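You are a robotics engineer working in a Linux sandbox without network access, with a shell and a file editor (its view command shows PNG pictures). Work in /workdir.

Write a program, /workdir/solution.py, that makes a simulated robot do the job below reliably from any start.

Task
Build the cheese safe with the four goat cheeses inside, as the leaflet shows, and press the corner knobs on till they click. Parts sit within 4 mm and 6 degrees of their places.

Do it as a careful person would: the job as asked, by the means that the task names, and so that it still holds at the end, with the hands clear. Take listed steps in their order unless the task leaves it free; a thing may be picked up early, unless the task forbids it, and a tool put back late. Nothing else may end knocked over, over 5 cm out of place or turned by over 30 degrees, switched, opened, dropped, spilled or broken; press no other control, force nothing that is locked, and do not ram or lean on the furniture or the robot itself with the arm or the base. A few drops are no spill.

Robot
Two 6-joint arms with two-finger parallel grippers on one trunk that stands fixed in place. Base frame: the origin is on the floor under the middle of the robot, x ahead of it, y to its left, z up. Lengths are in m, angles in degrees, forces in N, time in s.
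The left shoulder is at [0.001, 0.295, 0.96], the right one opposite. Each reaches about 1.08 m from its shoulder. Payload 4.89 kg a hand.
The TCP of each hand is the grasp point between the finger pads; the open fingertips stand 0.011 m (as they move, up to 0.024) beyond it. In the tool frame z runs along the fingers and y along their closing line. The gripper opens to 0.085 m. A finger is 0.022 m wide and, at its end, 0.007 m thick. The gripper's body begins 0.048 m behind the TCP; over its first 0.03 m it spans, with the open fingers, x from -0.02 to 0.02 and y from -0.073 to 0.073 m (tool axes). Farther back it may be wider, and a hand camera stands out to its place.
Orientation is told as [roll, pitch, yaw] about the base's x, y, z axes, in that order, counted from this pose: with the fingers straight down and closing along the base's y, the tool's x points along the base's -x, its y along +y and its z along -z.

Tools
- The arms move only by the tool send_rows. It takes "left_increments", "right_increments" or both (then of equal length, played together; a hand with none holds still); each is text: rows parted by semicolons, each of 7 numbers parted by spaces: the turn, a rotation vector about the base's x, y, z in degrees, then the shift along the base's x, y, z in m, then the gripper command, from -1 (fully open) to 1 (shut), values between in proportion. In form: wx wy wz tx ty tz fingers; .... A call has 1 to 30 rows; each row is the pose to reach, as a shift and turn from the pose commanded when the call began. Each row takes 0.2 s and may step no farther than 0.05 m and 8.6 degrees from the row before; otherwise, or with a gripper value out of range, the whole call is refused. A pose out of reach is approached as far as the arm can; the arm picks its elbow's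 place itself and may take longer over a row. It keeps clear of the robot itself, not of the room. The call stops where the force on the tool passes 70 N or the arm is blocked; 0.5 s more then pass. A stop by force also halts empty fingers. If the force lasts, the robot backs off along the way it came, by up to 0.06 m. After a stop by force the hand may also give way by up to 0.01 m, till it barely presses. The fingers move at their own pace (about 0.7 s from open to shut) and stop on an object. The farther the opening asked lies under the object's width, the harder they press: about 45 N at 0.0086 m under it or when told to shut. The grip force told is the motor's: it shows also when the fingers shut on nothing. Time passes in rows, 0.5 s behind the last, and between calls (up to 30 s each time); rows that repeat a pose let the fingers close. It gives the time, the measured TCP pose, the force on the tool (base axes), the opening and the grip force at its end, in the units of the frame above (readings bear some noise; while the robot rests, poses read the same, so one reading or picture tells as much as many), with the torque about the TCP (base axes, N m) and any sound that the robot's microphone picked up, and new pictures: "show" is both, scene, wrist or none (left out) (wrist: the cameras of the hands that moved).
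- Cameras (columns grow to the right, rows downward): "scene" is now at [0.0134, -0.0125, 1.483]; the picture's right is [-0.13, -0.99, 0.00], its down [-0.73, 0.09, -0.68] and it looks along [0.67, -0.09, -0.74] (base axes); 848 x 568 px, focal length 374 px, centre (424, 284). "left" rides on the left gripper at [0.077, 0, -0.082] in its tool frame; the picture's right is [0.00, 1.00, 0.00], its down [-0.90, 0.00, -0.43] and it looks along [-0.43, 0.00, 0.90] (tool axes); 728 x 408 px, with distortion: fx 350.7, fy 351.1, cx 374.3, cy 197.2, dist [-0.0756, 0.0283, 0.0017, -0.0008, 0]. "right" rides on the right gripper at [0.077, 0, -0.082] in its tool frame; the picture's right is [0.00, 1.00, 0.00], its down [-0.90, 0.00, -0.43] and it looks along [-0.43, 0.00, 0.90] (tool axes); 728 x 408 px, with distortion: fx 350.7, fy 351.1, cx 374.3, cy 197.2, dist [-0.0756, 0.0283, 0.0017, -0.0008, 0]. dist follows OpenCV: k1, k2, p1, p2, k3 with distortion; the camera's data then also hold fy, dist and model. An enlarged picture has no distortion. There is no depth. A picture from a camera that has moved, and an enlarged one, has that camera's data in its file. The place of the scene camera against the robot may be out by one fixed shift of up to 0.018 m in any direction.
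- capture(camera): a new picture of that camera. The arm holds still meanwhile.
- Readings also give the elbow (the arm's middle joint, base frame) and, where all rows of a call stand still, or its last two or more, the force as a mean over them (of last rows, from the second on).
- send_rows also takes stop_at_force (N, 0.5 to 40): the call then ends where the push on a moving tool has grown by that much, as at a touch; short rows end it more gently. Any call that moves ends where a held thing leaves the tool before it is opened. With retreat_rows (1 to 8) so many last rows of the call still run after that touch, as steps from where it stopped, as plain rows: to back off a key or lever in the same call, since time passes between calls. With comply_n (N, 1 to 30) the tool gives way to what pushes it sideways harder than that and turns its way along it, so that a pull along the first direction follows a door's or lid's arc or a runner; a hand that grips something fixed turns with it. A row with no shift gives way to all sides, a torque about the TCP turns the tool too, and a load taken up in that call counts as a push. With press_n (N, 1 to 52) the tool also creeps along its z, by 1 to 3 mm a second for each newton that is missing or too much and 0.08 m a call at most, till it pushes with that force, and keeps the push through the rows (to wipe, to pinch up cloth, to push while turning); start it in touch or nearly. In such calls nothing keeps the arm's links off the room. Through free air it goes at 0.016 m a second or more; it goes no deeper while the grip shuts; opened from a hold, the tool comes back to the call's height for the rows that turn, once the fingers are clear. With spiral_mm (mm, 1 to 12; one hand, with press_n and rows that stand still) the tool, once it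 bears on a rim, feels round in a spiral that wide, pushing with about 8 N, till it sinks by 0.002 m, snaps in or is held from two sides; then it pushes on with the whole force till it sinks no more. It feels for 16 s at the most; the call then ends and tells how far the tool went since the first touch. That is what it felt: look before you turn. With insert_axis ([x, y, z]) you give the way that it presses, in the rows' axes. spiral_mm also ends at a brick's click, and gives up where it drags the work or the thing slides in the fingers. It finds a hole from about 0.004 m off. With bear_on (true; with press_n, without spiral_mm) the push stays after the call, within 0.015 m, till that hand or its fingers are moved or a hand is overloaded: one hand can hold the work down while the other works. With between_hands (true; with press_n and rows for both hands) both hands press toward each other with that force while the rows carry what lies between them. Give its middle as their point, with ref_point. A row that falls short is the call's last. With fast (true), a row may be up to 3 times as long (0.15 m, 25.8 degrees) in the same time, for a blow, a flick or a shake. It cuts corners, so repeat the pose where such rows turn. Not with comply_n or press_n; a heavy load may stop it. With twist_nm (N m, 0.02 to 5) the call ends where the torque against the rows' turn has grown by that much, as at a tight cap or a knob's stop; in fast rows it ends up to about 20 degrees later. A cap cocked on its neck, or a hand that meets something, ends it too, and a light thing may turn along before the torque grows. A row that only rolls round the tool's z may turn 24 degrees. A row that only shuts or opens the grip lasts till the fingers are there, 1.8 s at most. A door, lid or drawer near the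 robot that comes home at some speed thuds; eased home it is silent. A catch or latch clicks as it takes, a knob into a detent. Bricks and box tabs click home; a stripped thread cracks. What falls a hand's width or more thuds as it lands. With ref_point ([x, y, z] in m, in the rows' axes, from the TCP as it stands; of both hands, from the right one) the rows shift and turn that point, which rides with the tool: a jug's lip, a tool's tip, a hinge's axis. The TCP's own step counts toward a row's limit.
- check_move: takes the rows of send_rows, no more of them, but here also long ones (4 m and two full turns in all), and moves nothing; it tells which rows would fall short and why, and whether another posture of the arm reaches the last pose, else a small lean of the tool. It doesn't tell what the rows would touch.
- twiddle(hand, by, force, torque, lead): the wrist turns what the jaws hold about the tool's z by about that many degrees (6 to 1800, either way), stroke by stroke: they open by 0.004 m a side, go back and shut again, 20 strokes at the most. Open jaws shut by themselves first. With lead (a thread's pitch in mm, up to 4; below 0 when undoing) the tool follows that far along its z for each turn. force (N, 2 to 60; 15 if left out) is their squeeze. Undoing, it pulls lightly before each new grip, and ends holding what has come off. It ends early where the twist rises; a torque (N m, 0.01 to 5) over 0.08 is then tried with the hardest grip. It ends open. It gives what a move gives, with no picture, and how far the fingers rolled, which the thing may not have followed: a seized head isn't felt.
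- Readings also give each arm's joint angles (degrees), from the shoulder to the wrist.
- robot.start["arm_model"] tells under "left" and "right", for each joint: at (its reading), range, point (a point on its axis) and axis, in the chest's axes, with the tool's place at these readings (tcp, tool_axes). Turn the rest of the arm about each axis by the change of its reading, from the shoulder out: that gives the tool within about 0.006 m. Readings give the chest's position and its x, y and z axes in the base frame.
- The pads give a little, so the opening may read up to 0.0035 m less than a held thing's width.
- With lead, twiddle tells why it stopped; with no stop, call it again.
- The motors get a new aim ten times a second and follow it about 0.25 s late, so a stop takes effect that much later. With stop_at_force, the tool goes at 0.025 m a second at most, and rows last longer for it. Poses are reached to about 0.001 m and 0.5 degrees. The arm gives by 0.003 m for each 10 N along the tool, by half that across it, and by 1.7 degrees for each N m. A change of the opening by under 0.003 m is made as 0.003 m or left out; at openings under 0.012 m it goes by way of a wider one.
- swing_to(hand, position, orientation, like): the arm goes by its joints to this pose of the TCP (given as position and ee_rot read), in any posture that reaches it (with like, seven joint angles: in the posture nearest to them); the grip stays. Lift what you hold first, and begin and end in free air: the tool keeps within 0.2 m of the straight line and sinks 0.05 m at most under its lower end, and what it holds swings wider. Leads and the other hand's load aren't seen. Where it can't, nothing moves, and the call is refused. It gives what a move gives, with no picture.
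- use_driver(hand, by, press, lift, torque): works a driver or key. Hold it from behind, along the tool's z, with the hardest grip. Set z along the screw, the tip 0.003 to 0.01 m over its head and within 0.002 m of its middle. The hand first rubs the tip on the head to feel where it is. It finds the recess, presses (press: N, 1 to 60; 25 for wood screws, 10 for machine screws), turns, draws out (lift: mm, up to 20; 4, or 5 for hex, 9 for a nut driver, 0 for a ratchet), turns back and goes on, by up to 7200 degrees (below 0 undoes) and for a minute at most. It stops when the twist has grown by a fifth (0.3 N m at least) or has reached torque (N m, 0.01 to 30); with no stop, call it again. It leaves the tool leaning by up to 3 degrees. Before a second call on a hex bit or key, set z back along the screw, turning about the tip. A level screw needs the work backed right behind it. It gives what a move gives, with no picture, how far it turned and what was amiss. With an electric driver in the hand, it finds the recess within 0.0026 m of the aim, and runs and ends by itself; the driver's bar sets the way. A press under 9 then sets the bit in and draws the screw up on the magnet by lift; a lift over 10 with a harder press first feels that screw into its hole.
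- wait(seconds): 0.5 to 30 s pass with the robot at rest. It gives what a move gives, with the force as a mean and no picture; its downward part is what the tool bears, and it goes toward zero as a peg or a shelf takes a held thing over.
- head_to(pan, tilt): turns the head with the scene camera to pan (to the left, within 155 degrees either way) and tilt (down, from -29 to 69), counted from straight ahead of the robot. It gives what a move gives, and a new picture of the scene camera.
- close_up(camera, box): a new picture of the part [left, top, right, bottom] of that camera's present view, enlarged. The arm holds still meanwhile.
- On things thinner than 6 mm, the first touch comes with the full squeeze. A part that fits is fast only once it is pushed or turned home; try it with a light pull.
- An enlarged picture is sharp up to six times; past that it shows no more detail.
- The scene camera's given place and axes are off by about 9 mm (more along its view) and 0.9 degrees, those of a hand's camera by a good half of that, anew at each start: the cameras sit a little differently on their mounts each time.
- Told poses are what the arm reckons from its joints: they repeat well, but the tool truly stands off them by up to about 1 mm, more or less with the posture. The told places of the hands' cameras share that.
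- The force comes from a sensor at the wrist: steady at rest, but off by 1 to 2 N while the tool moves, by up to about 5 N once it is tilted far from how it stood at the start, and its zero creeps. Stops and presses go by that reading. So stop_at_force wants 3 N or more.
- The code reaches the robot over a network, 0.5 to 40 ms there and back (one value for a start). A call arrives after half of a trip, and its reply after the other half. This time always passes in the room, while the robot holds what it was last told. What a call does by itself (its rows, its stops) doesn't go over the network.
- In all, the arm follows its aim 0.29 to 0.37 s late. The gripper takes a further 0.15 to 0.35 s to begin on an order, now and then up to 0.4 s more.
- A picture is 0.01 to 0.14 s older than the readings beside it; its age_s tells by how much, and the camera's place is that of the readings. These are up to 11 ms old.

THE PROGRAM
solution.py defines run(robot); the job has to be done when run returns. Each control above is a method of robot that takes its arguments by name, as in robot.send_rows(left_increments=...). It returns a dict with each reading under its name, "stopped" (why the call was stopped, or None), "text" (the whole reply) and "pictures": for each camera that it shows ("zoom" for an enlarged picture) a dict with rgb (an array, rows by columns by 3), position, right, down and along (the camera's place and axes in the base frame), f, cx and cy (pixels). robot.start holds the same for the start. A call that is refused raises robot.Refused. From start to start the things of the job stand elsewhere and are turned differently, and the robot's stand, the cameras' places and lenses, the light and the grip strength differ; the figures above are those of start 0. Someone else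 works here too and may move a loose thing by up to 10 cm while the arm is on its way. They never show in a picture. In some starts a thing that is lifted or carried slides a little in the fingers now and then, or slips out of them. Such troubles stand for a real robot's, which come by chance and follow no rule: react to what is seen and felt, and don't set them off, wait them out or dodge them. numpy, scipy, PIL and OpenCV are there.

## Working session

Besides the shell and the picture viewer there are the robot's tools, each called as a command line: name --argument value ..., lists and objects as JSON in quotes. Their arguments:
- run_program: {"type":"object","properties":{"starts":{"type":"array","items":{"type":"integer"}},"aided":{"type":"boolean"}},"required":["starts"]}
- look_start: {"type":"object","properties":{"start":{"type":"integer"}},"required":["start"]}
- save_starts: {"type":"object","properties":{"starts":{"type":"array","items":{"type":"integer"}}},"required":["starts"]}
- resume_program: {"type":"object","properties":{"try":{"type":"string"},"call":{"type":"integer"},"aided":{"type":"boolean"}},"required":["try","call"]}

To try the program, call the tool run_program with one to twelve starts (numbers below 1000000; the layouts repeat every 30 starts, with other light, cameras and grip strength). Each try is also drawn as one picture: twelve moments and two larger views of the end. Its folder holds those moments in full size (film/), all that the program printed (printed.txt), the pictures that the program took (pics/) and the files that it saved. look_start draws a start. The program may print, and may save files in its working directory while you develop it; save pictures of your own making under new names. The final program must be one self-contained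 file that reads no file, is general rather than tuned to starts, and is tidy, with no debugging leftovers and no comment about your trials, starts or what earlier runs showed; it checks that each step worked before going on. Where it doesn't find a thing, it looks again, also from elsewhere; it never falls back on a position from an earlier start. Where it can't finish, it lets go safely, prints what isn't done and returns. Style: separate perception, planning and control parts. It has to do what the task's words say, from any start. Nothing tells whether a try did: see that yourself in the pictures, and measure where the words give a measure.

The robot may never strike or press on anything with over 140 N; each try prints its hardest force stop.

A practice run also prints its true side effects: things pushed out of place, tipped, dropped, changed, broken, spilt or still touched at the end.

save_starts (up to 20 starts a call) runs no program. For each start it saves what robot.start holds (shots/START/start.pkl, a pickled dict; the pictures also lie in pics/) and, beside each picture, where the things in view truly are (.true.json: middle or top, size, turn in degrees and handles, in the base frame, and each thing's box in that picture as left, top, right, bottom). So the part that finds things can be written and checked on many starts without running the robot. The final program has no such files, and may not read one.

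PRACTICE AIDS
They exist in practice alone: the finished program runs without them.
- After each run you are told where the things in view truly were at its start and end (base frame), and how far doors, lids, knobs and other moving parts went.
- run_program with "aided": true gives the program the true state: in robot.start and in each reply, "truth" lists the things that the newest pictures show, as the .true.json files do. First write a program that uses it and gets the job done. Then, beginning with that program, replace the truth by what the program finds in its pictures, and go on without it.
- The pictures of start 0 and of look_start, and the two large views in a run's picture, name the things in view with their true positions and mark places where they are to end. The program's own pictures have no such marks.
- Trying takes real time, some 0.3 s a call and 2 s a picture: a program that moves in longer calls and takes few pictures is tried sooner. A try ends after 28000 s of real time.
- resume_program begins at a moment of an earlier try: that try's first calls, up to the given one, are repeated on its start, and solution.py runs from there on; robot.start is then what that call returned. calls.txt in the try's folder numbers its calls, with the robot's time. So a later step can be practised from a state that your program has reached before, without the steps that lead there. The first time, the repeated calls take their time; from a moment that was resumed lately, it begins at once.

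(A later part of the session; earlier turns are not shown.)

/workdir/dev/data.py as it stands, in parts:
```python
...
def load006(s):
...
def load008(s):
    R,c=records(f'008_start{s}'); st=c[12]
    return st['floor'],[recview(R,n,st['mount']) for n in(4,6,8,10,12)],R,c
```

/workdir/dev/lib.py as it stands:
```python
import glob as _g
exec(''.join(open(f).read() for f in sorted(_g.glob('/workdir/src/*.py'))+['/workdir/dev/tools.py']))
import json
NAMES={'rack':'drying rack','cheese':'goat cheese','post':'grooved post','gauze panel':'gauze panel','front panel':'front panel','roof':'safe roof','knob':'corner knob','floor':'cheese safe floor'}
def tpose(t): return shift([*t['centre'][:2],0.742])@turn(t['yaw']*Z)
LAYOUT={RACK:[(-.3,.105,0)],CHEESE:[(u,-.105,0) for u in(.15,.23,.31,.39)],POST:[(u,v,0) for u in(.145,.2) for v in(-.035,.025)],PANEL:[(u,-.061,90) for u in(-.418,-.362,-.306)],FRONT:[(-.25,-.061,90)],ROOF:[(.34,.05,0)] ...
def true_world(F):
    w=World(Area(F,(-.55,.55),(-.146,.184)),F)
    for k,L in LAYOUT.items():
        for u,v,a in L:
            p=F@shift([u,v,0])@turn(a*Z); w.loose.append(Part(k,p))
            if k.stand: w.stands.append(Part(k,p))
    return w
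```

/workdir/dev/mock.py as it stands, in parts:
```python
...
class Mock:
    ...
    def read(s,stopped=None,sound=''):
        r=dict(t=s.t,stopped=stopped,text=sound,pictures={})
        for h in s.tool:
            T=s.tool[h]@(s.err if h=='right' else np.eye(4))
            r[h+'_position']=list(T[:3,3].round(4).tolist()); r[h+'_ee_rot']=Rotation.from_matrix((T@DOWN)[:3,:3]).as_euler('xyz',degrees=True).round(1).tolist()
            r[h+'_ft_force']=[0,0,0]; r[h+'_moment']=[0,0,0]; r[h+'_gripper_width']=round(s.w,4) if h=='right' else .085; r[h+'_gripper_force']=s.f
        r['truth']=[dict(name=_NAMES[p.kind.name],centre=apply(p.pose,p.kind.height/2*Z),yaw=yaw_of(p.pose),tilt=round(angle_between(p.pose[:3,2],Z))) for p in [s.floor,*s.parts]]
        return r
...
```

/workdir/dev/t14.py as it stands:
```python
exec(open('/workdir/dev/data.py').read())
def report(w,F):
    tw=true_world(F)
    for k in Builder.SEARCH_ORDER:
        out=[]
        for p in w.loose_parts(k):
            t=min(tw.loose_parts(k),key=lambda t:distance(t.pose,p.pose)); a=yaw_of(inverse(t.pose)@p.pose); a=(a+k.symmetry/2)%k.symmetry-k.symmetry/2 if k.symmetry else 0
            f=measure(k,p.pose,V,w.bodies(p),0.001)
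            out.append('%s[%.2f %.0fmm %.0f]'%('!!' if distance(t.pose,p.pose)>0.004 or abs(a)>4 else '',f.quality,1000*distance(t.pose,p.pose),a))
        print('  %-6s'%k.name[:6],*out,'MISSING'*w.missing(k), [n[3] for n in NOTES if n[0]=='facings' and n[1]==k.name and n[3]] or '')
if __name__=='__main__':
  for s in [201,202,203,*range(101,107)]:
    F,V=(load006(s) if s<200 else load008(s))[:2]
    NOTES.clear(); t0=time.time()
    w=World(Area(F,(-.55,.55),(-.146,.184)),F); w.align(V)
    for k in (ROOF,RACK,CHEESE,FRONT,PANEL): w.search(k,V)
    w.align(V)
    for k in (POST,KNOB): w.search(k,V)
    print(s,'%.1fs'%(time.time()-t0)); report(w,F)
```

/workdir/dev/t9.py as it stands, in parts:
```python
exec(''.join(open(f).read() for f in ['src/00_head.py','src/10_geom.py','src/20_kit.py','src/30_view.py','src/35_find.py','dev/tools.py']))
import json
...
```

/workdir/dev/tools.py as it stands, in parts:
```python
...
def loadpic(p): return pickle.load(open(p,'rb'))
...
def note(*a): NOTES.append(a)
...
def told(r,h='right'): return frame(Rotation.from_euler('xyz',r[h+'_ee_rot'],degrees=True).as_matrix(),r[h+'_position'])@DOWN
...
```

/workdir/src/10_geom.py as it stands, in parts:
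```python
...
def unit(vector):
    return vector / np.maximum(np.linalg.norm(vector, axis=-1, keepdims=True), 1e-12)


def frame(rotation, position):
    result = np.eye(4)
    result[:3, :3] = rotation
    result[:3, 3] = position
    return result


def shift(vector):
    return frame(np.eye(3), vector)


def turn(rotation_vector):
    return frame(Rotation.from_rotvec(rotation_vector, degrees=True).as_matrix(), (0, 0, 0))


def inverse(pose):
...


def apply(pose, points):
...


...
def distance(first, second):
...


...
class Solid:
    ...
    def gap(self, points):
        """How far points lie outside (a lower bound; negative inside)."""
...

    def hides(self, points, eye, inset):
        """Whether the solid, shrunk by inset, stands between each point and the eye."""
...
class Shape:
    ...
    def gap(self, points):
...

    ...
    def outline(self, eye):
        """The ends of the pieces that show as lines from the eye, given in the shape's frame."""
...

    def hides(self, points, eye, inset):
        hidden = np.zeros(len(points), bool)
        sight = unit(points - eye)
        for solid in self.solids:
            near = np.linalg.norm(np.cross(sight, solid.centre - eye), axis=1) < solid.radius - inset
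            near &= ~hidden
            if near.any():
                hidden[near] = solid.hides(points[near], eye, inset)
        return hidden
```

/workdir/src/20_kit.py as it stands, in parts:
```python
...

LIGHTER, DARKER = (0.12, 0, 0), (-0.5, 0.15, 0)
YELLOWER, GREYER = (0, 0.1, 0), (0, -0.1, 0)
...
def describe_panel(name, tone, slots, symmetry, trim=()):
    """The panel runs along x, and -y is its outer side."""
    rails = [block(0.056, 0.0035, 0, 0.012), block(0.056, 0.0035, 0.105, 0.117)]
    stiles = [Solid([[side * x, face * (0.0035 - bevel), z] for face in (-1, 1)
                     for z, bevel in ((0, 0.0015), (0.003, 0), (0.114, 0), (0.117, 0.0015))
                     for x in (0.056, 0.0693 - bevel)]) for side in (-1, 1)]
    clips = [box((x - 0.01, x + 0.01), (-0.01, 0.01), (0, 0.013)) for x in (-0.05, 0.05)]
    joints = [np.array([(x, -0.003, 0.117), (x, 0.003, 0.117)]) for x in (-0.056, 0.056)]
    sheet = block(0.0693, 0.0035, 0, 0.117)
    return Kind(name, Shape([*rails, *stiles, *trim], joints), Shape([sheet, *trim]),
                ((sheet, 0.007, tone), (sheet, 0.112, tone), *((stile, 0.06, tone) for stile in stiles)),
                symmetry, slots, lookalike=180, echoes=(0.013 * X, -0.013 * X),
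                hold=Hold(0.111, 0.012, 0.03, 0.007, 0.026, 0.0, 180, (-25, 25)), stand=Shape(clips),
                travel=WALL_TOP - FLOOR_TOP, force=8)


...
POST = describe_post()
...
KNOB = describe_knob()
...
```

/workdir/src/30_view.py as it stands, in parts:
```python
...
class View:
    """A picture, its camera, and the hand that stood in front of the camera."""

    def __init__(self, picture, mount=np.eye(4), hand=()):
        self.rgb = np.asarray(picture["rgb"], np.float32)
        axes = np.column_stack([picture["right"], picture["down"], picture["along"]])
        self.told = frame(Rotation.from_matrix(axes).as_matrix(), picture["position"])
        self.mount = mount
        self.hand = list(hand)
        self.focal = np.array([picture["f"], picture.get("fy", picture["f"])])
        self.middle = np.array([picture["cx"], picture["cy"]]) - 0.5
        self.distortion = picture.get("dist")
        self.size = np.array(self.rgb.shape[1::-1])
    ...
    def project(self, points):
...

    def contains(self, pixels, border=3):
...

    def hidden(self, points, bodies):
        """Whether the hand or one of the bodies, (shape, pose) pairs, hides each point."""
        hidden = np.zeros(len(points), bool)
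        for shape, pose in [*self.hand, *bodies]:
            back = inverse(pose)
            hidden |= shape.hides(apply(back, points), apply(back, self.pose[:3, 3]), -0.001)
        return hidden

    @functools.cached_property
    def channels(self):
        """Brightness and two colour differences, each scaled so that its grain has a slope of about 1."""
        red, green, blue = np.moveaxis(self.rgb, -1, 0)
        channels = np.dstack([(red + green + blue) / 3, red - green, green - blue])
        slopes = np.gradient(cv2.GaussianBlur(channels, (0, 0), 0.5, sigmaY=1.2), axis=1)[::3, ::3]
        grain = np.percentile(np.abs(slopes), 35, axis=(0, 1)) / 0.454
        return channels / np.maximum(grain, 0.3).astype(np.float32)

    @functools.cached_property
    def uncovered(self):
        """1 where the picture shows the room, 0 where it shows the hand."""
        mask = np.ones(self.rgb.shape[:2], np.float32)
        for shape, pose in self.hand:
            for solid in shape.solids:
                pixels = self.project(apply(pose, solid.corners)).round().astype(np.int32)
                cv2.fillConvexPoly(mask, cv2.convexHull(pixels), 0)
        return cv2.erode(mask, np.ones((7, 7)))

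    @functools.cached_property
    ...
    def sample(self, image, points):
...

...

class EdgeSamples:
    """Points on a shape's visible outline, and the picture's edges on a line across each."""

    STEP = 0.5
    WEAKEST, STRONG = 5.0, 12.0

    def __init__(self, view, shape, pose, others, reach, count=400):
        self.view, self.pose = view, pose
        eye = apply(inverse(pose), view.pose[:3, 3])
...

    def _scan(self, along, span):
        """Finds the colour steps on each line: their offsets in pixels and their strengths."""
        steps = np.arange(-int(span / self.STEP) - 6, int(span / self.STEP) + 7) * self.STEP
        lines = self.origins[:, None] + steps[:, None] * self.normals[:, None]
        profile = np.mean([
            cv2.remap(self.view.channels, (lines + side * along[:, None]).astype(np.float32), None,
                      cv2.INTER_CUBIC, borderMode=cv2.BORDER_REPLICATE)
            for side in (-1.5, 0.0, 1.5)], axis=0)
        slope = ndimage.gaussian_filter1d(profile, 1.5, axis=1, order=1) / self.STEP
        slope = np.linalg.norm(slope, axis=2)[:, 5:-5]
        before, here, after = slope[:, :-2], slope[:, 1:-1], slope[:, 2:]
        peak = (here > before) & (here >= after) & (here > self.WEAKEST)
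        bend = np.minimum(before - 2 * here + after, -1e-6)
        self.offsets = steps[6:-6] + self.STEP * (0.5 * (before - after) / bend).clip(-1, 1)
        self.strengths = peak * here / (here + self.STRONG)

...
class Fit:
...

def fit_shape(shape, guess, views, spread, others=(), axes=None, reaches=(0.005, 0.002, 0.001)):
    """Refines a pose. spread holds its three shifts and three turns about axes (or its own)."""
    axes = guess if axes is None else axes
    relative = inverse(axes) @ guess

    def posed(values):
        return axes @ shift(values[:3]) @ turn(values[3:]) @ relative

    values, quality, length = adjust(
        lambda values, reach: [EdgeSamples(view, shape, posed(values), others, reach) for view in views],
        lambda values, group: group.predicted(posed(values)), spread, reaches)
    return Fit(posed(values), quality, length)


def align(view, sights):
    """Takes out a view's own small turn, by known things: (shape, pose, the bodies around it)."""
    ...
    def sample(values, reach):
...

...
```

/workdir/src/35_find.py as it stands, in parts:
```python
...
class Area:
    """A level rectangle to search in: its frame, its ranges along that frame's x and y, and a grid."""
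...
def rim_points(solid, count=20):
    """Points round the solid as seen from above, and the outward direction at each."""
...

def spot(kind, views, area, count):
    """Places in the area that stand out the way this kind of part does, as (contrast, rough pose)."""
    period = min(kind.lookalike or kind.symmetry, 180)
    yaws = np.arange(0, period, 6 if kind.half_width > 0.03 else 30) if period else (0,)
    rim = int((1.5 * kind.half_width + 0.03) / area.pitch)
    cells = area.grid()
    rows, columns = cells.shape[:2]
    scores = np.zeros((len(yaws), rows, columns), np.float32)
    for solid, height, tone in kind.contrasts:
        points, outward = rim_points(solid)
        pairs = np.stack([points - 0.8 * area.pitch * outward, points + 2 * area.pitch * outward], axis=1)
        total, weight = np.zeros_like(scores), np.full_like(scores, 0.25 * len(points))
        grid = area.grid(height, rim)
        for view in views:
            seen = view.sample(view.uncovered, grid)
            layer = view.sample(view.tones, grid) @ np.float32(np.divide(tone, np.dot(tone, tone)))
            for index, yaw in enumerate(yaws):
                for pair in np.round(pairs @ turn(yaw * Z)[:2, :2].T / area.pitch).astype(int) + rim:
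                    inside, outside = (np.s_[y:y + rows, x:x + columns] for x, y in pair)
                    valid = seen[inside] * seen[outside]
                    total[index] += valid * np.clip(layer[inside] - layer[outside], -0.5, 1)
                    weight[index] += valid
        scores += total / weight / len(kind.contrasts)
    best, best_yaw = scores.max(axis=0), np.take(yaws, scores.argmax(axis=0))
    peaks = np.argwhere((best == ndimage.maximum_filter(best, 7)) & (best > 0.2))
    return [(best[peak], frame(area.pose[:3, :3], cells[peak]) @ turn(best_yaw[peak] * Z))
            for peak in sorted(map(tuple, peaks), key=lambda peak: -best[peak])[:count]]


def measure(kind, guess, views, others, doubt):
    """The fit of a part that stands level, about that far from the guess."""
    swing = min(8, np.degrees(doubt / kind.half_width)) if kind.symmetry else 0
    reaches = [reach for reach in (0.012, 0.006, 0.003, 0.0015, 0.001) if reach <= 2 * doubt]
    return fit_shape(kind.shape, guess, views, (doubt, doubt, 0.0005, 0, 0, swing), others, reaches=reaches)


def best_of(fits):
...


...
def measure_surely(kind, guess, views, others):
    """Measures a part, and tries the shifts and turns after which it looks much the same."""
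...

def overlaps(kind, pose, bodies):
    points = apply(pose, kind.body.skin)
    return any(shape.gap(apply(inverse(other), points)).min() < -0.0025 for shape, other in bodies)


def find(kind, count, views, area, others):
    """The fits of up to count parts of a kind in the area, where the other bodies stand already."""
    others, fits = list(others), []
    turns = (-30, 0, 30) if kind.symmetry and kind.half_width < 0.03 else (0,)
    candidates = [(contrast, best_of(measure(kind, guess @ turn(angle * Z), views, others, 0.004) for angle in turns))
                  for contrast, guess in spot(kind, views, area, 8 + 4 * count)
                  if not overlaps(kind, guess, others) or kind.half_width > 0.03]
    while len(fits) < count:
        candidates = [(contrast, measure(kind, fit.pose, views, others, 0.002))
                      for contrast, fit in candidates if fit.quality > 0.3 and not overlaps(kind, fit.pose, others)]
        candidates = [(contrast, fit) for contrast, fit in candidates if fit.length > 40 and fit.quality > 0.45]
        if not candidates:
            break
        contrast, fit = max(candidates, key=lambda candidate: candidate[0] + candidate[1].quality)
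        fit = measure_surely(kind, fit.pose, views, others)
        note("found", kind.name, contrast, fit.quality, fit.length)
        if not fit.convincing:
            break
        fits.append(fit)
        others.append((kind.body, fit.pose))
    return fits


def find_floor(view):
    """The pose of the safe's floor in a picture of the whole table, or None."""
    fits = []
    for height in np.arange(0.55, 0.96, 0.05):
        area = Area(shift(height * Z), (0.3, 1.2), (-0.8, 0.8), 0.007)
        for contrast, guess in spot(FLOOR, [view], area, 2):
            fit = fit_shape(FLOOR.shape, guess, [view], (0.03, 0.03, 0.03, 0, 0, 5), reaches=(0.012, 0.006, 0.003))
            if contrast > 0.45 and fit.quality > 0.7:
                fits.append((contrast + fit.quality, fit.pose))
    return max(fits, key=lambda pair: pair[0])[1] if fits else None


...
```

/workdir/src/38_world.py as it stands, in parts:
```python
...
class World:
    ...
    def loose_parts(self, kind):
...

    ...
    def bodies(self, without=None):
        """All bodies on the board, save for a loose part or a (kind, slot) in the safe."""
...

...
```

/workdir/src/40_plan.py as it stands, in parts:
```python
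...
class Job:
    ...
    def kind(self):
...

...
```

View /workdir/view/a.png

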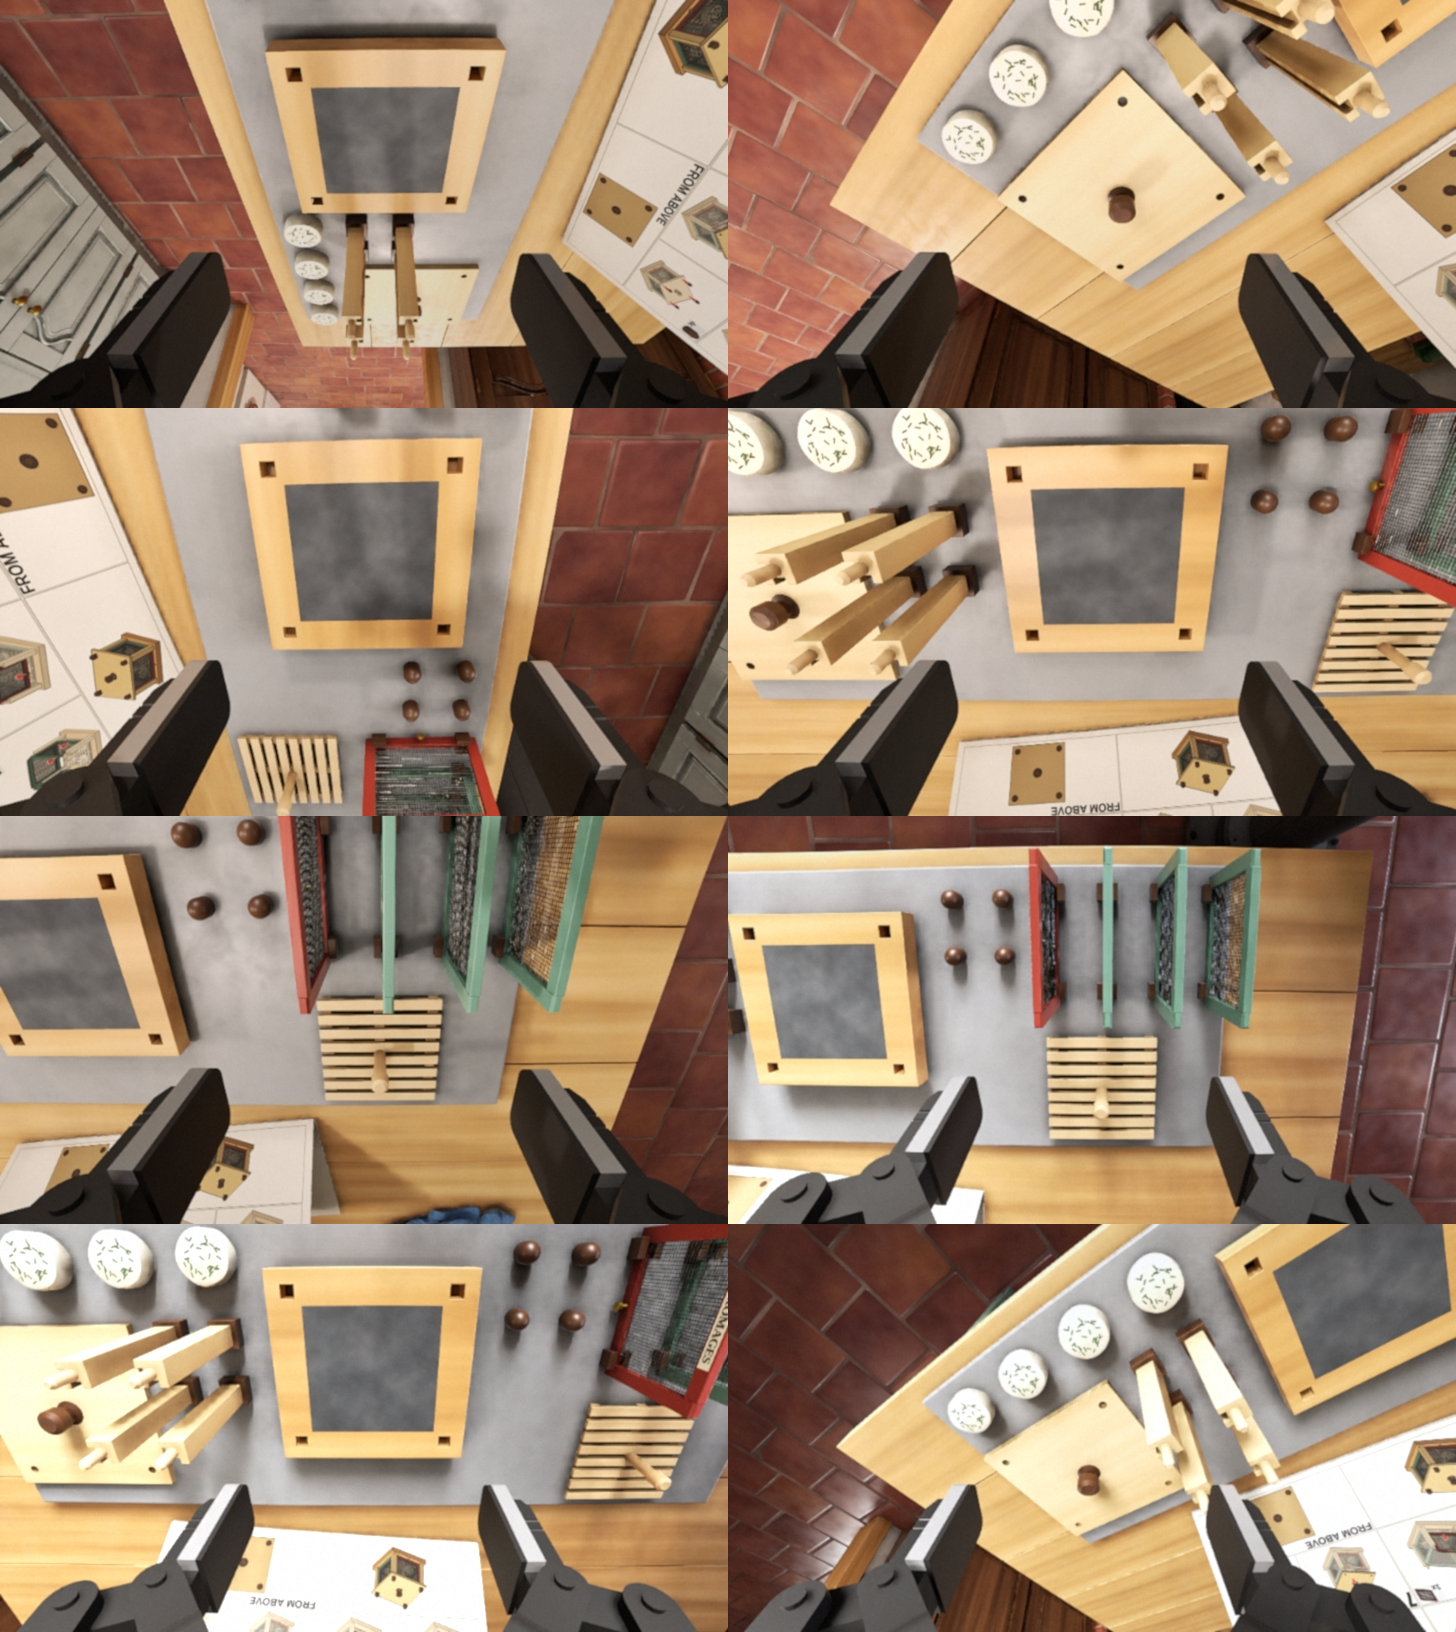

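```bash
cd /workdir; cat > dev/t15.py <<'E'
exec(open('/workdir/dev/data.py').read())
for n in range(30):
    st=loadpic(f'/workdir/shots/{n}/start.pkl'); p=st['pictures']['right']; L=inverse(told(st))@View(p).told
    print(n,p['rgb'].shape[:2],round(p['f']),round(p['cx']),round(p['cy']),L[:3,3].round(3),L[:3,2].round(2),np.round(st['left_position'],2))
for s,k in ((103,KNOB),(103,POST),(202,POST)):
    F,V=(load006(s) if s<200 else load008(s))[:2]
    w=true_world(F); w.align(V); T=[p.pose for p in w.loose_parts(k)]; w.loose=[p for p in w.loose if p.kind is not k]; w.stands=[p for p in w.stands if p.kind is not k]
    print(s,k.name)
    for c,g in spot(k,V,Area(F,(-.55,.55),(-.186,.244)),24):
        f=best_of(measure(k,g@turn(a*Z),V,w.bodies(),0.004) for a in ((-30,0,30) if k is POST else (0,)))
        print('  %.2f'%c,(inverse(F)@g)[:2,3].round(3),'d %.0f'%(1000*min(distance(g,t) for t in T)),'q %.2f/%.0f d %.0f'%(f.quality,f.length,1000*min(distance(f.pose,t) for t in T)),overlaps(k,g,w.bodies()),overlaps(k,f.pose,w.bodies()))
E
python dev/t15.py
```

```text
0 (408, 728) 351 374 197 [ 0.078  0.    -0.081] [-0.43 -0.    0.9 ] [0.56 0.04 1.06]
1 (408, 728) 351 374 197 [ 0.077 -0.001 -0.081] [-0.43 -0.    0.9 ] [ 0.56 -0.01  1.08]
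2 (408, 728) 351 374 197 [ 0.076 -0.001 -0.079] [-0.43  0.    0.9 ] [0.65 0.03 1.  ]
3 (408, 728) 351 374 197 [ 0.077  0.001 -0.082] [-0.43  0.    0.9 ] [0.47 0.03 1.1 ]
4 (408, 728) 351 374 197 [ 0.076  0.    -0.081] [-0.43 -0.    0.9 ] [0.56 0.07 1.05]
5 (408, 728) 351 374 197 [ 0.078  0.    -0.081] [-0.43 -0.    0.9 ] [0.56 0.05 1.09]
6 (408, 728) 351 374 197 [ 0.077 -0.001 -0.081] [-0.43 -0.    0.9 ] [ 0.56 -0.02  1.05]
7 (408, 728) 351 374 197 [ 0.077  0.001 -0.081] [-0.43 -0.    0.9 ] [0.56 0.06 1.06]
8 (408, 728) 351 374 197 [ 0.075 -0.    -0.076] [-0.43 -0.    0.9 ] [ 0.56 -0.01  1.03]
9 (408, 728) 351 374 197 [ 0.076  0.    -0.082] [-0.43 -0.    0.9 ] [0.61 0.01 0.99]
10 (408, 728) 351 374 197 [ 0.078  0.    -0.081] [-0.43 -0.    0.9 ] [0.47 0.   1.1 ]
11 (408, 728) 351 374 197 [ 0.078 -0.    -0.081] [-0.43  0.    0.9 ] [0.56 0.01 1.07]
12 (408, 728) 351 374 197 [ 0.078 -0.    -0.081] [-0.43 -0.    0.9 ] [0.47 0.01 1.1 ]
13 (408, 728) 351 374 197 [ 0.077 -0.001 -0.081] [-0.43  0.    0.9 ] [0.56 0.   1.1 ]
14 (408, 728) 351 374 197 [ 0.077  0.001 -0.081] [-0.43 -0.    0.9 ] [ 0.56 -0.    1.01]
15 (408, 728) 351 374 197 [ 0.076  0.    -0.081] [-0.43 -0.    0.9 ] [ 0.56 -0.02  1.07]
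16 (408, 728) 351 374 197 [ 0.076 -0.001 -0.081] [-0.43  0.    0.9 ] [0.63 0.01 1.  ]
17 (408, 728) 351 374 197 [ 0.078  0.001 -0.081] [-0.43 -0.    0.9 ] [ 0.56 -0.03  1.02]
18 (408, 728) 351 374 197 [ 0.076  0.    -0.081] [-0.43 -0.    0.9 ] [0.56 0.06 1.03]
19 (408, 728) 351 374 197 [ 0.077  0.001 -0.081] [-0.43 -0.    0.9 ] [0.56 0.06 1.07]
20 (408, 728) 351 374 197 [ 0.076 -0.    -0.081] [-0.43 -0.    0.9 ] [0.56 0.06 1.03]
21 (408, 728) 351 374 197 [ 0.077  0.    -0.08 ] [-0.43 -0.    0.9 ] [0.61 0.05 1.  ]
22 (408, 728) 351 374 197 [ 0.077 -0.001 -0.082] [-0.43 -0.    0.9 ] [0.6  0.08 1.06]
23 (408, 728) 351 374 197 [ 0.077  0.001 -0.081] [-0.43  0.    0.9 ] [ 0.56 -0.01  1.06]
24 (408, 728) 351 374 197 [ 0.076 -0.001 -0.081] [-0.43 -0.    0.9 ] [ 0.56 -0.01  1.04]
25 (408, 728) 351 374 197 [ 0.078 -0.    -0.081] [-0.43 -0.    0.9 ] [0.64 0.06 1.  ]
26 (408, 728) 351 374 197 [ 0.078  0.    -0.081] [-0.43 -0.    0.9 ] [0.61 0.06 1.02]
27 (408, 728) 351 374 197 [ 0.078  0.    -0.081] [-0.43  0.    0.9 ] [ 0.61 -0.02  1.  ]
28 (408, 728) 351 374 197 [ 0.078 -0.    -0.081] [-0.43 -0.    0.9 ] [0.47 0.01 1.1 ]
29 (408, 728) 351 374 197 [ 0.077 -0.001 -0.082] [-0.43 -0.    0.9 ] [ 0.56 -0.04  1.02]
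103 knob
  0.81 [-0.139 -0.102] d 5 q 0.98/153 d 1 False False
  0.78 [-0.196 -0.102] d 5 q 0.94/153 d 1 False False
  0.73 [-0.412 -0.111] d 217 q 0.00/0 d 219 True True
  0.73 [0.332 0.048] d 481 q 0.00/0 d 481 True True
  0.68 [0.191 0.015] d 337 q 0.00/0 d 342 True True
  0.67 [-0.196 -0.039] d 8 q 0.32/141 d 7 False False
  0.67 [-0.139 -0.036] d 11 q 0.30/141 d 12 False False
  0.65 [-0.358 -0.111] d 163 q 0.00/0 d 166 True True
  0.64 [-0.424 -0.168] d 237 q 0.12/72 d 237 False False
  0.63 [-0.244 -0.054] d 49 q 0.56/27 d 52 False True
  0.63 [ 0.188 -0.042] d 328 q 0.12/51 d 328 True True
  0.62 [-0.247 -0.033] d 54 q 0.23/39 d 53 True True
  0.62 [ 0.377 -0.075] d 518 q 0.38/63 d 517 False False
  0.59 [ 0.296 -0.078] d 437 q 0.24/99 d 436 True True
  0.58 [-0.247 -0.117] d 53 q 0.00/0 d 55 True True
  0.58 [-0.247 -0.006] d 66 q 0.00/0 d 68 True True
  0.57 [ 0.218 -0.075] d 359 q 0.31/96 d 362 True True
  0.56 [ 0.233 -0.069] d 374 q 0.29/114 d 373 False False
  0.56 [-0.391 -0.168] d 205 q 0.25/60 d 202 False False
  0.56 [-0.247 -0.096] d 53 q 0.70/30 d 57 True True
  0.54 [ 0.161 -0.072] d 302 q 0.30/99 d 302 False False
  0.54 [ 0.314 -0.069] d 455 q 0.28/120 d 455 False False
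  0.53 [0.365 0.069] d 518 q 0.00/0 d 518 True True
  0.53 [0.26  0.183] d 461 q 0.21/99 d 460 False False
103 post
  0.42 [0.2  0.03] d 5 q 0.84/933 d 1 False False
  0.39 [-0.241 -0.123] d 396 q 0.31/597 d 399 True False
  0.35 [0.194 0.   ] d 26 q 0.44/981 d 22 False False
  0.35 [ 0.188 -0.033] d 12 q 0.40/906 d 10 False False
  0.34 [0.215 0.051] d 30 q 0.32/903 d 26 False False
  0.33 [0.197 0.084] d 59 q 0.29/714 d 58 False False
  0.32 [-0.244  0.   ] d 390 q 0.33/834 d 396 True True
  0.32 [0.269 0.183] d 172 q 0.22/555 d 176 False False
  0.32 [0.146 0.039] d 14 q 0.41/1155 d 20 False False
  0.31 [-0.058 -0.072] d 206 q 0.43/1038 d 203 True True
  0.31 [-0.352 -0.153] d 511 q 0.16/228 d 511 False False
  0.31 [ 0.146 -0.06 ] d 25 q 0.37/1131 d 24 False False
  0.30 [-0.121  0.195] d 316 q 0.33/261 d 318 False False
  0.30 [-0.346 -0.138] d 502 q 0.18/342 d 505 False False
  0.30 [0.341 0.051] d 143 q 0.07/474 d 144 True True
  0.30 [-0.028  0.186] d 236 q 0.21/642 d 238 False False
  0.29 [ 0.245 -0.165] d 138 q 0.19/471 d 138 False False
  0.29 [0.179 0.015] d 23 q 0.36/1056 d 24 False False
  0.29 [0.149 0.006] d 19 q 0.43/882 d 21 False False
  0.28 [-0.31   0.024] d 455 q 0.15/354 d 454 False False
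  0.28 [ 0.146 -0.03 ] d 5 q 0.86/876 d 1 False False
  0.27 [0.131 0.015] d 17 q 0.29/921 d 17 False False
  0.27 [0.275 0.21 ] d 200 q 0.09/291 d 199 False False
  0.27 [-0.427 -0.114] d 577 q 0.23/351 d 577 True True
202 post
  0.53 [0.146 0.024] d 1 q 0.79/1767 d 1 False False
  0.49 [ 0.197 -0.036] d 3 q 0.65/2070 d 1 False False
  0.48 [ 0.137 -0.033] d 8 q 0.41/1518 d 7 False False
  0.40 [0.2   0.027] d 2 q 0.78/1473 d 1 False False
  0.38 [-0.166  0.162] d 340 q 0.20/516 d 339 False False
  0.37 [-0.253 -0.126] d 408 q 0.78/165 d 411 True True
  0.35 [-0.247 -0.009] d 393 q 0.37/1119 d 391 True True
  0.35 [-0.262 -0.003] d 408 q 0.26/360 d 408 True True
  0.32 [-0.19  -0.105] d 342 q 0.30/1485 d 345 True True
  0.31 [0.509 0.09 ] d 316 q 0.26/792 d 316 False False
  0.30 [-0.268  0.09 ] d 418 q 0.25/1146 d 418 True True
  0.30 [-0.283 -0.135] d 440 q 0.00/0 d 440 False False
  0.29 [ 0.08 -0.03] d 65 q 0.27/1551 d 61 True True
  0.29 [0.491 0.09 ] d 298 q 0.19/834 d 300 False False
  0.29 [-0.301  0.054] d 447 q 0.19/702 d 445 True True
  0.29 [0.062 0.243] d 233 q 0.24/1209 d 233 False False
  0.28 [0.08  0.021] d 65 q 0.21/1284 d 61 True True
  0.28 [ 0.215 -0.186] d 152 q 0.39/504 d 154 False False
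  0.27 [-0.412 -0.018] d 557 q 0.38/597 d 557 True True
  0.27 [-0.307 -0.111] d 458 q 0.27/135 d 458 True True
  0.27 [-0.442 -0.003] d 588 q 0.02/306 d 588 False False
  0.27 [0.206 0.225] d 200 q 0.15/474 d 200 False False
  0.26 [-0.268  0.054] d 414 q 0.21/978 d 414 True True
  0.25 [0.236 0.039] d 39 q 0.26/1722 d 38 False False
```

```bash
cd /workdir; python - <<'E'
s=open('src/30_view.py').read()
s=s.replace('''    """A picture, its camera, and the hand that stood in front of the camera."""
''','''    """A picture, its camera, and the hand that stood in front of the camera."""

    DIRECTIONS = 8
''')
s=s.replace('''    @functools.cached_property
    def uncovered(self):''','''    @functools.cached_property
    def edge_maps(self):
        """For each direction, how clearly an edge that faces this way passes near each pixel."""
        down, across = np.gradient(cv2.GaussianBlur(self.channels, (0, 0), 0.8), axis=(0, 1))
        slopes = ((across + 1j * down) ** 2).sum(axis=2)
        doubled = np.exp(-2j * np.pi * np.arange(self.DIRECTIONS) / self.DIRECTIONS).astype(np.complex64)
        clear = clarity(np.sqrt(np.abs(slopes)))
        return np.array([cv2.blur(clear * (unit_slopes.real.clip(0) ** 2), (3, 3))
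                         for unit_slopes in doubled[:, None, None] * (slopes / (np.abs(slopes) + 1e-6))])

    @functools.cached_property
    def uncovered(self):''')
a=s.index('class EdgeSamples'); b=s.index('    def _scan(')
s=s[:a]+'''def clarity(slope):
    """From 0 for a slope that may be grain to 1 for a sharp edge."""
    return (slope > 5) * slope / (slope + 12)


class EdgeSamples:
    """Points on a shape's visible outline, and the picture's edges on a line across each."""

    STEP = 0.5

    def __init__(self, view, shape, pose, others, reach=None, count=400):
        self.view, self.pose = view, pose
        eye = apply(inverse(pose), view.pose[:3, 3])
        starts, ends = shape.outline(eye)
        from_px, to_px = view.project(apply(pose, starts)), view.project(apply(pose, ends))
        lengths = np.linalg.norm(to_px - from_px, axis=1) * view.contains(from_px) * view.contains(to_px)
        totals = np.cumsum(lengths)
        self.spacing = max(3.0, totals[-1] / count)
        marks = np.arange(1.0, totals[-1], self.spacing)
        index = np.searchsorted(totals, marks)
        share = ((totals[index] - marks) / lengths[index])[:, None]
        self.points = ends[index] + share * (starts[index] - ends[index])
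        if not len(marks):
            return
        shown = ~shape.hides(self.points, eye, 1e-4) & ~view.hidden(apply(pose, self.points), others)
        self.points = self.points[shown]
        along = unit(to_px - from_px)[index[shown]]
        self.normals = along[:, ::-1] * (1, -1)
        self.origins = view.project(apply(pose, self.points))
        if reach and shown.any():
            self.pixel = np.linalg.norm(self.points - eye, axis=1).mean() / view.focal[0]
            self._scan(along, min(60.0, reach / self.pixel + 2.0))

    def support(self, shifts):
        """How much of the outline lies near edges of the picture after each of these shifts."""
        pixels = self.view.project(apply(self.pose, self.points + shifts[:, None])).round().astype(int)
        columns, rows = np.moveaxis(pixels.clip(0, self.view.size - 1), -1, 0)
        angles = np.arctan2(self.normals[:, 1], self.normals[:, 0])
        directions = np.round(angles / np.pi * View.DIRECTIONS).astype(int) % View.DIRECTIONS
        return self.spacing * self.view.edge_maps[directions, rows, columns].sum(axis=1)

'''+s[b:]
s=s.replace("peak = (here > before) & (here >= after) & (here > self.WEAKEST)","peak = (here > before) & (here >= after)")
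s=s.replace("peak * here / (here + self.STRONG)","peak * clarity(here)")
s=s.replace('''        for shape, pose in [*self.hand, *bodies]:
            back = inverse(pose)
            hidden |= shape.hides(apply(back, points), apply(back, self.pose[:3, 3]), -0.001)
''','''        eye = self.pose[:3, 3]
        sights = unit(points - eye)
        for shape, pose in [*self.hand, *bodies]:
            toward = apply(pose, shape.centre) - eye
            if (toward @ toward - (sights @ toward) ** 2).min(initial=1) < (shape.radius + 0.001) ** 2:
                back = inverse(pose)
                hidden |= shape.hides(apply(back, points), apply(back, eye), -0.001)
''')
s=s.replace('''def fit_shape(shape''','''def snap(shape, guesses, views, others, span=0.016, pitch=0.002):
    """The level shift of one of the guessed poses that puts most of the outline near edges."""
    offsets = np.arange(-span, span + pitch / 2, pitch)
    shifts = np.array(list(itertools.product(offsets, offsets, (0.0,))))
    scores = np.zeros((len(guesses), len(shifts)))
    for guess, score in zip(guesses, scores):
        groups = [EdgeSamples(view, shape, guess, others, count=120) for view in views]
        groups = [group for group in groups if len(group.points)]
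        score += sum(group.support(shifts) for group in groups)
        score /= 20 + sum(group.spacing * len(group.points) for group in groups)
    guess, index = np.unravel_index(scores.argmax(), scores.shape)
    return guesses[guess] @ shift(shifts[index])


def fit_shape(shape''')
open('src/30_view.py','w').write(s)

s=open('src/10_geom.py').read()
s=s.replace('''            near = np.linalg.norm(np.cross(sight, solid.centre - eye), axis=1) < solid.radius - inset
            near &= ~hidden
''','''            toward = solid.centre - eye
            near = (toward @ toward - (sight @ toward) ** 2 < (solid.radius - inset) ** 2) & ~hidden
''')
open('src/10_geom.py','w').write(s)

s=open('src/20_kit.py').read()
s=s.replace("LIGHTER, DARKER = (0.12, 0, 0), (-0.5, 0.15, 0)","LIGHTER, BROWNER = (0.12, 0, 0), (-0.3, 0.25, -0.25)").replace("DARKER","BROWNER")
open('src/20_kit.py','w').write(s)

s=open('src/35_find.py').read()
a=s.index('def overlaps('); b=s.index('def find_floor')
s=s[:a]+'''def overlaps(kind, pose, bodies):
    points = apply(pose, kind.body.skin)
    return any(shape.gap(apply(inverse(other), points)).min() < -0.0025 for shape, other in bodies
               if distance(pose @ shift(kind.body.centre), other @ shift(shape.centre)) < kind.body.radius + shape.radius)


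def find(kind, count, views, area, others):
    """The fits of up to count parts of a kind in the area, where the other bodies stand already."""
    others, found = list(others), []
    turns = (-30, -15, 0, 15, 30, 45) if kind.symmetry and kind.half_width < 0.03 else (0,)
    guesses = [guess for _, guess in spot(kind, views, area, 8 + 4 * count)]
    tried = []

    def likely(fit):
        return fit.length > 3000 * kind.shape.radius and fit.quality > 0.45 and not overlaps(kind, fit.pose, others)

    while len(found) < count:
        tried = [measure(kind, fit.pose, views, others, 0.002) for fit in tried if likely(fit)]
        while guesses and not any(fit.quality > 0.75 and likely(fit) for fit in tried):
            guess = guesses.pop(0)
            snapped = snap(kind.shape, [guess @ turn(angle * Z) for angle in turns], views, others)
            tried.append(measure(kind, snapped, views, others, 0.002))
        best = max(filter(likely, tried), key=lambda fit: fit.quality, default=None)
        if best is None or not best.convincing:
            break
        found.append(measure_surely(kind, best.pose, views, others))
        note("found", kind.name, len(guesses), found[-1].quality, found[-1].length)
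        others.append((kind.body, found[-1].pose))
    return found


'''+s[b:]
open('src/35_find.py','w').write(s)
E
python dev/t14.py
```

```text
201 8.3s
  front  [0.77 1mm -0]  [[0.0, 0.0]]
  gauze  [0.90 1mm 0] [0.89 1mm 0] [0.83 1mm -0]  
  roof   [0.90 1mm 0]  
  rack   [0.76 0mm -0]  
  cheese [0.97 1mm 0] [0.93 0mm 0] [0.94 0mm 0] [0.89 0mm 0]  
  post   [0.83 1mm 1] [0.86 1mm 0] [0.85 1mm -0] [0.83 1mm 1]  
  knob   [0.99 1mm 0] [0.94 1mm 0] [1.00 1mm 0] [0.97 1mm 0]  
202 8.8s
  front  [0.78 1mm -0]  [[0.0, 0.0]]
  gauze  !![0.84 8mm 0] [0.87 1mm -0] [0.75 0mm -0]  
  roof   [0.87 0mm -0]  
  rack   [0.75 1mm -0]  
  cheese [0.92 0mm 0] [0.91 0mm 0] [0.87 0mm 0] [0.87 0mm 0]  
  post   [0.93 1mm -1] [0.85 1mm -1] [0.87 1mm 1] [0.83 1mm 1]  
  knob   [0.96 1mm 0] [1.00 1mm 0] [1.00 1mm 0] [0.98 1mm 0]  
203 9.5s
  front  !![0.00 123mm -70]  [[0.0, 0.0]]
  gauze  [0.87 1mm -0] [0.83 1mm -0] [0.79 2mm 0]  
  roof   [0.87 1mm -0]  
  rack   [0.77 1mm -0]  
  cheese [0.96 0mm 0] [0.94 1mm 0] [0.95 1mm 0] [0.95 1mm 0]  
  post   [0.76 1mm 0] !![0.64 412mm 108] [0.80 1mm -0] [0.80 1mm -1]  
  knob   [0.95 1mm 0] [0.85 2mm 0] [0.99 1mm 0] [0.99 1mm 0]  
101 5.4s
  front  !![0.81 56mm -0]  [[0.0, 0.0]]
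  gauze  [0.00 1mm -0] [0.76 1mm -0] [0.00 2mm -0]  
  roof   [0.91 1mm 0]  
  rack   [0.79 1mm -0]  
  cheese [0.95 1mm 0] [0.98 0mm 0] [0.95 1mm 0] [0.96 1mm 0]  
  post   [0.87 1mm -1] [0.87 1mm -1] [0.74 1mm -1] [0.87 1mm 1]  
  knob   [0.98 1mm 0] [1.00 1mm 0] [0.98 1mm 0] [1.00 1mm 0]  
102 5.0s
  front  [0.76 1mm -0]  [[0.0, 0.0]]
  gauze  [0.94 2mm -0] [0.87 1mm 0] [0.81 2mm 0]  
  roof   [0.91 0mm -0]  
  rack   [0.79 0mm 0]  
  cheese [0.94 0mm 0] [0.94 1mm 0] [0.90 1mm 0] [0.92 0mm 0]  
  post   [0.88 1mm 0] [0.95 1mm -0] [0.94 1mm 1] [0.92 1mm -0]  
  knob   [0.96 1mm 0] [1.00 1mm 0] [0.98 1mm 0] [0.96 1mm 0]  
103 5.2s
  front  !![0.85 168mm 180]  [[np.float64(-0.18), 0.0]]
  gauze  [0.77 1mm -0] MISSINGMISSING 
  roof   [0.86 0mm 0]  
  rack   [0.78 0mm -0]  
  cheese [0.97 0mm 0] [0.97 0mm 0] [0.97 1mm 0] [0.94 1mm 0]  
  post   [0.85 1mm -1] [0.88 1mm -1] [0.87 1mm -1] [0.84 1mm -1]  
  knob   [0.92 1mm 0] [0.96 1mm 0] [0.96 1mm 0] [0.91 1mm 0]  
104 5.2s
  front  [0.76 2mm -0]  [[0.0, 0.0]]
  gauze  !![0.82 5mm -0] [0.82 1mm -0] [0.75 1mm -0]  
  roof   [0.92 1mm 0]  
  rack   [0.79 1mm -0]  
  cheese [0.81 1mm 0] [0.88 1mm 0] [0.89 0mm 0] [0.86 1mm 0]  
  post   [0.85 1mm -1] [0.94 1mm -0] [0.93 1mm 1] [0.93 1mm -1]  
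  knob   [1.00 1mm 0] [1.00 1mm 0] [0.96 1mm 0] [0.98 1mm 0]  
105 5.4s
  front  !![0.75 56mm -0]  [[0.0, 0.0]]
  gauze  [0.84 0mm -0] [0.73 0mm -0] MISSING 
  roof   [0.81 0mm -0]  
  rack   [0.78 1mm -0]  
  cheese [0.93 1mm 0] [0.97 0mm 0] [0.90 1mm 0] [0.90 1mm 0]  
  post   [0.83 1mm -1] [0.81 1mm -2] [0.75 1mm -1] MISSING 
  knob   [0.94 1mm 0] [0.94 1mm 0] [0.98 1mm 0] [0.96 1mm 0]  
106 5.3s
  front  !![0.76 56mm 0]  [[0.0, 0.0]]
  gauze  [0.88 1mm 0] [0.85 1mm -0] MISSING 
  roof   [0.92 1mm 0]  
  rack   [0.76 1mm -0]  
  cheese [0.89 0mm 0] [0.94 0mm 0] [0.93 1mm 0] [0.94 1mm 0]  
  post   [0.92 1mm -0] [0.84 1mm -0] [0.91 1mm 1] [0.87 1mm -1]  
  knob   [1.00 1mm 0] [1.00 1mm 0] [1.00 1mm 0] [0.98 1mm 0]  
```

```bash
cd /workdir; python - <<'E'
s=open('src/35_find.py').read()
a=s.index('def spot('); b=s.index('def measure(kind')
s=s[:a]+'''def contrasts(kind, views, area, yaws):
    """For each turn and each place of the area's grid, how far it stands out the way this kind of part does."""
    rim = int((1.5 * kind.half_width + 0.03) / area.pitch)
    rows, columns = area.grid().shape[:2]
    scores = np.zeros((len(yaws), rows, columns), np.float32)
    for solid, height, tone in kind.contrasts:
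        points, outward = rim_points(solid)
        pairs = np.stack([points - 0.8 * area.pitch * outward, points + 2 * area.pitch * outward], axis=1)
        total, weight = np.zeros_like(scores), np.full_like(scores, 0.25 * len(points))
        grid = area.grid(height, rim)
        for view in views:
            seen = view.sample(view.uncovered, grid)
            layer = view.sample(view.tones, grid) @ np.float32(np.divide(tone, np.dot(tone, tone)))
            for index, yaw in enumerate(yaws):
                for pair in np.round(pairs @ turn(yaw * Z)[:2, :2].T / area.pitch).astype(int) + rim:
                    inside, outside = (np.s_[y:y + rows, x:x + columns] for x, y in pair)
                    valid = seen[inside] * seen[outside]
                    total[index] += valid * np.clip(layer[inside] - layer[outside], -0.5, 1)
                    weight[index] += valid
        scores += total / weight / len(kind.contrasts)
    return scores


def spot(kind, views, area, count):
    """The places in the area that look most like this kind of part, as (contrast, rough pose)."""
    period = min(kind.lookalike or kind.symmetry, 180)
    yaws = np.arange(0, period, 6 if kind.half_width > 0.03 else 30) if period else (0,)
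    scores, cells = contrasts(kind, views, area, yaws), area.grid()
    best, best_yaw = scores.max(axis=0), np.take(yaws, scores.argmax(axis=0))
    peaks = np.argwhere((best == ndimage.maximum_filter(best, 7)) & (best > 0.2))
    return [(best[peak], frame(area.pose[:3, :3], cells[peak]) @ turn(best_yaw[peak] * Z))
            for peak in sorted(map(tuple, peaks), key=lambda peak: -best[peak])[:count]]


'''+s[b:]
s=s.replace('''        return fit.length > 3000 * kind.shape.radius and fit.quality > 0.45 and not overlaps(kind, fit.pose, others)
''','''        note("likely", kind.name, fit, contrasts(kind, views, Area(fit.pose, (0, 0), (0, 0)), (0,)).item())
        return (fit.length > 3000 * kind.shape.radius and fit.quality > 0.45 and not overlaps(kind, fit.pose, others)
                and contrasts(kind, views, Area(fit.pose, (0, 0), (0, 0)), (0,)).item() > 0.1)
''')
open('src/35_find.py','w').write(s)
s=open('src/20_kit.py').read()
s=s.replace("echoes=(0.013 * X, -0.013 * X),","\n                echoes=tuple(step * 0.0045 * X for step in (-3, -2, -1, 1, 2, 3)),")
open('src/20_kit.py','w').write(s)
E
cat >> dev/t14.py <<'E'
    tw=true_world(F); o={}
    for n in NOTES:
        if n[0]=='likely' and n[2].quality>0.55 and n[2].length>40:
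            ok=min(distance(n[2].pose,p.pose) for p in tw.loose if p.kind.name==n[1])<0.015
            o.setdefault((n[1][:5],bool(ok)),set()).add((round(n[3],2),round(float(n[2].quality),2)))
    print('    ',{k[0]:min(v)[0] for k,v in o.items() if k[1]},{k[0]:sorted(v)[-2:] for k,v in o.items() if not k[1]})
E
python dev/t14.py | grep -v "^  \(roof\|rack\|cheese\|knob\) *[^!M]*$"
```

```text
201 10.6s
  front  [0.77 1mm -0]  [[0.0, 0.0]]
  gauze  [0.89 1mm 0] [0.89 1mm 0] [0.83 1mm -0]  
  post   [0.83 1mm 1] [0.86 1mm 0] [0.85 1mm -0] [0.83 1mm 1]  
     {'roof': 0.49, 'rack': 0.65, 'chees': 0.79, 'front': 0.52, 'gauze': 0.41, 'post': 0.26, 'knob': 0.79} {'rack': [(0.39, 0.62), (0.49, 0.64)], 'post': [(-0.07, 0.7), (-0.02, 0.69)]}
202 11.5s
  front  [0.78 1mm -0]  [[0.0, 0.0]]
  gauze  !![0.85 12mm 0] [0.87 1mm -0] [0.76 1mm -0]  
  post   [0.93 1mm -1] [0.85 1mm -1] [0.87 1mm 1] [0.83 1mm 1]  
     {'roof': 0.53, 'rack': 0.61, 'chees': 0.71, 'front': 0.49, 'gauze': 0.34, 'post': 0.37, 'knob': 0.8} {'rack': [(0.25, 0.62), (0.29, 0.57)], 'gauze': [(0.35, 0.83)], 'post': [(-0.02, 0.61)]}
203 11.4s
  front  [0.76 2mm -0]  [[0.0, 0.0]]
  gauze  [0.89 1mm 0] [0.87 1mm -0] [0.83 1mm -0]  
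  post   [0.76 1mm 0] [0.80 1mm -0] [0.80 1mm -1] MISSING 
     {'roof': 0.46, 'rack': 0.68, 'chees': 0.82, 'front': 0.52, 'gauze': 0.42, 'post': 0.3, 'knob': 0.81} {'rack': [(0.38, 0.58), (0.48, 0.66)], 'front': [(0.2, 0.64), (0.28, 0.61)]}
101 7.5s
  front  [0.75 1mm -0]  [[np.float64(0.36), 0.0]]
  gauze  [0.93 1mm -0] [0.86 1mm -0] [0.77 1mm -0]  
  post   [0.87 1mm -1] [0.86 1mm -1] [0.75 1mm -1] [0.86 1mm 1]  
     {'roof': 0.58, 'rack': 0.69, 'chees': 0.79, 'front': 0.45, 'gauze': 0.48, 'post': 0.25, 'knob': 0.84} {'front': [(-0.24, 0.84), (-0.23, 0.78)]}
102 6.6s
  front  [0.76 1mm -0]  [[0.0, 0.0]]
  gauze  [0.94 2mm -0] [0.87 1mm 0] [0.81 2mm 0]  
  post   [0.88 1mm 0] [0.95 1mm -0] [0.94 1mm 1] [0.92 1mm -0]  
     {'roof': 0.51, 'rack': 0.56, 'chees': 0.77, 'front': 0.47, 'gauze': 0.49, 'post': 0.34, 'knob': 0.84} {}
103 7.1s
  front  [0.72 1mm -0]  [[np.float64(0.35), 0.0]]
  gauze  [0.88 0mm -0] [0.87 1mm -0] MISSING 
  post   [0.85 1mm -1] [0.88 1mm -1] [0.87 1mm -1] [0.84 1mm -1]  
     {'roof': 0.56, 'rack': 0.78, 'chees': 0.73, 'front': 0.45, 'gauze': 0.57, 'post': 0.19, 'knob': 0.76} {'front': [(0.18, 0.57), (0.19, 0.56)]}
104 6.7s
  front  [0.76 2mm -0]  [[0.0, 0.0]]
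  gauze  [0.89 1mm -0] [0.83 1mm -0] [0.75 1mm -0]  
  post   [0.85 1mm -1] [0.94 1mm -0] [0.93 1mm 1] [0.93 1mm -1]  
     {'roof': 0.54, 'rack': 0.55, 'chees': 0.8, 'front': 0.44, 'gauze': 0.52, 'post': 0.31, 'knob': 0.81} {'post': [(0.27, 0.64)]}
105 8.6s
  front  [0.73 1mm -0]  [[np.float64(0.36), 0.0]]
  gauze  [0.88 1mm -0] [0.85 0mm -0] [0.72 1mm -0]  
  post   [0.83 1mm -1] [0.81 1mm -2] [0.75 1mm -1] MISSING 
     {'roof': 0.57, 'rack': 0.66, 'chees': 0.77, 'front': 0.22, 'gauze': 0.47, 'post': 0.26, 'knob': 0.81} {'front': [(-0.2, 0.67), (-0.19, 0.75)]}
106 8.3s
  front  [0.75 1mm -0]  [[0.0, 0.0]]
  gauze  [0.89 1mm 0] [0.85 2mm -0] [0.73 2mm -0]  
  post   [0.92 1mm -0] [0.85 1mm -0] [0.92 1mm 1] [0.87 1mm -1]  
     {'roof': 0.58, 'rack': 0.68, 'chees': 0.8, 'front': 0.47, 'gauze': 0.47, 'post': 0.31, 'knob': 0.83} {'front': [(-0.21, 0.65), (-0.18, 0.66)], 'gauze': [(0.47, 0.62), (0.47, 0.64)], 'post': [(0.22, 0.56)]}
```

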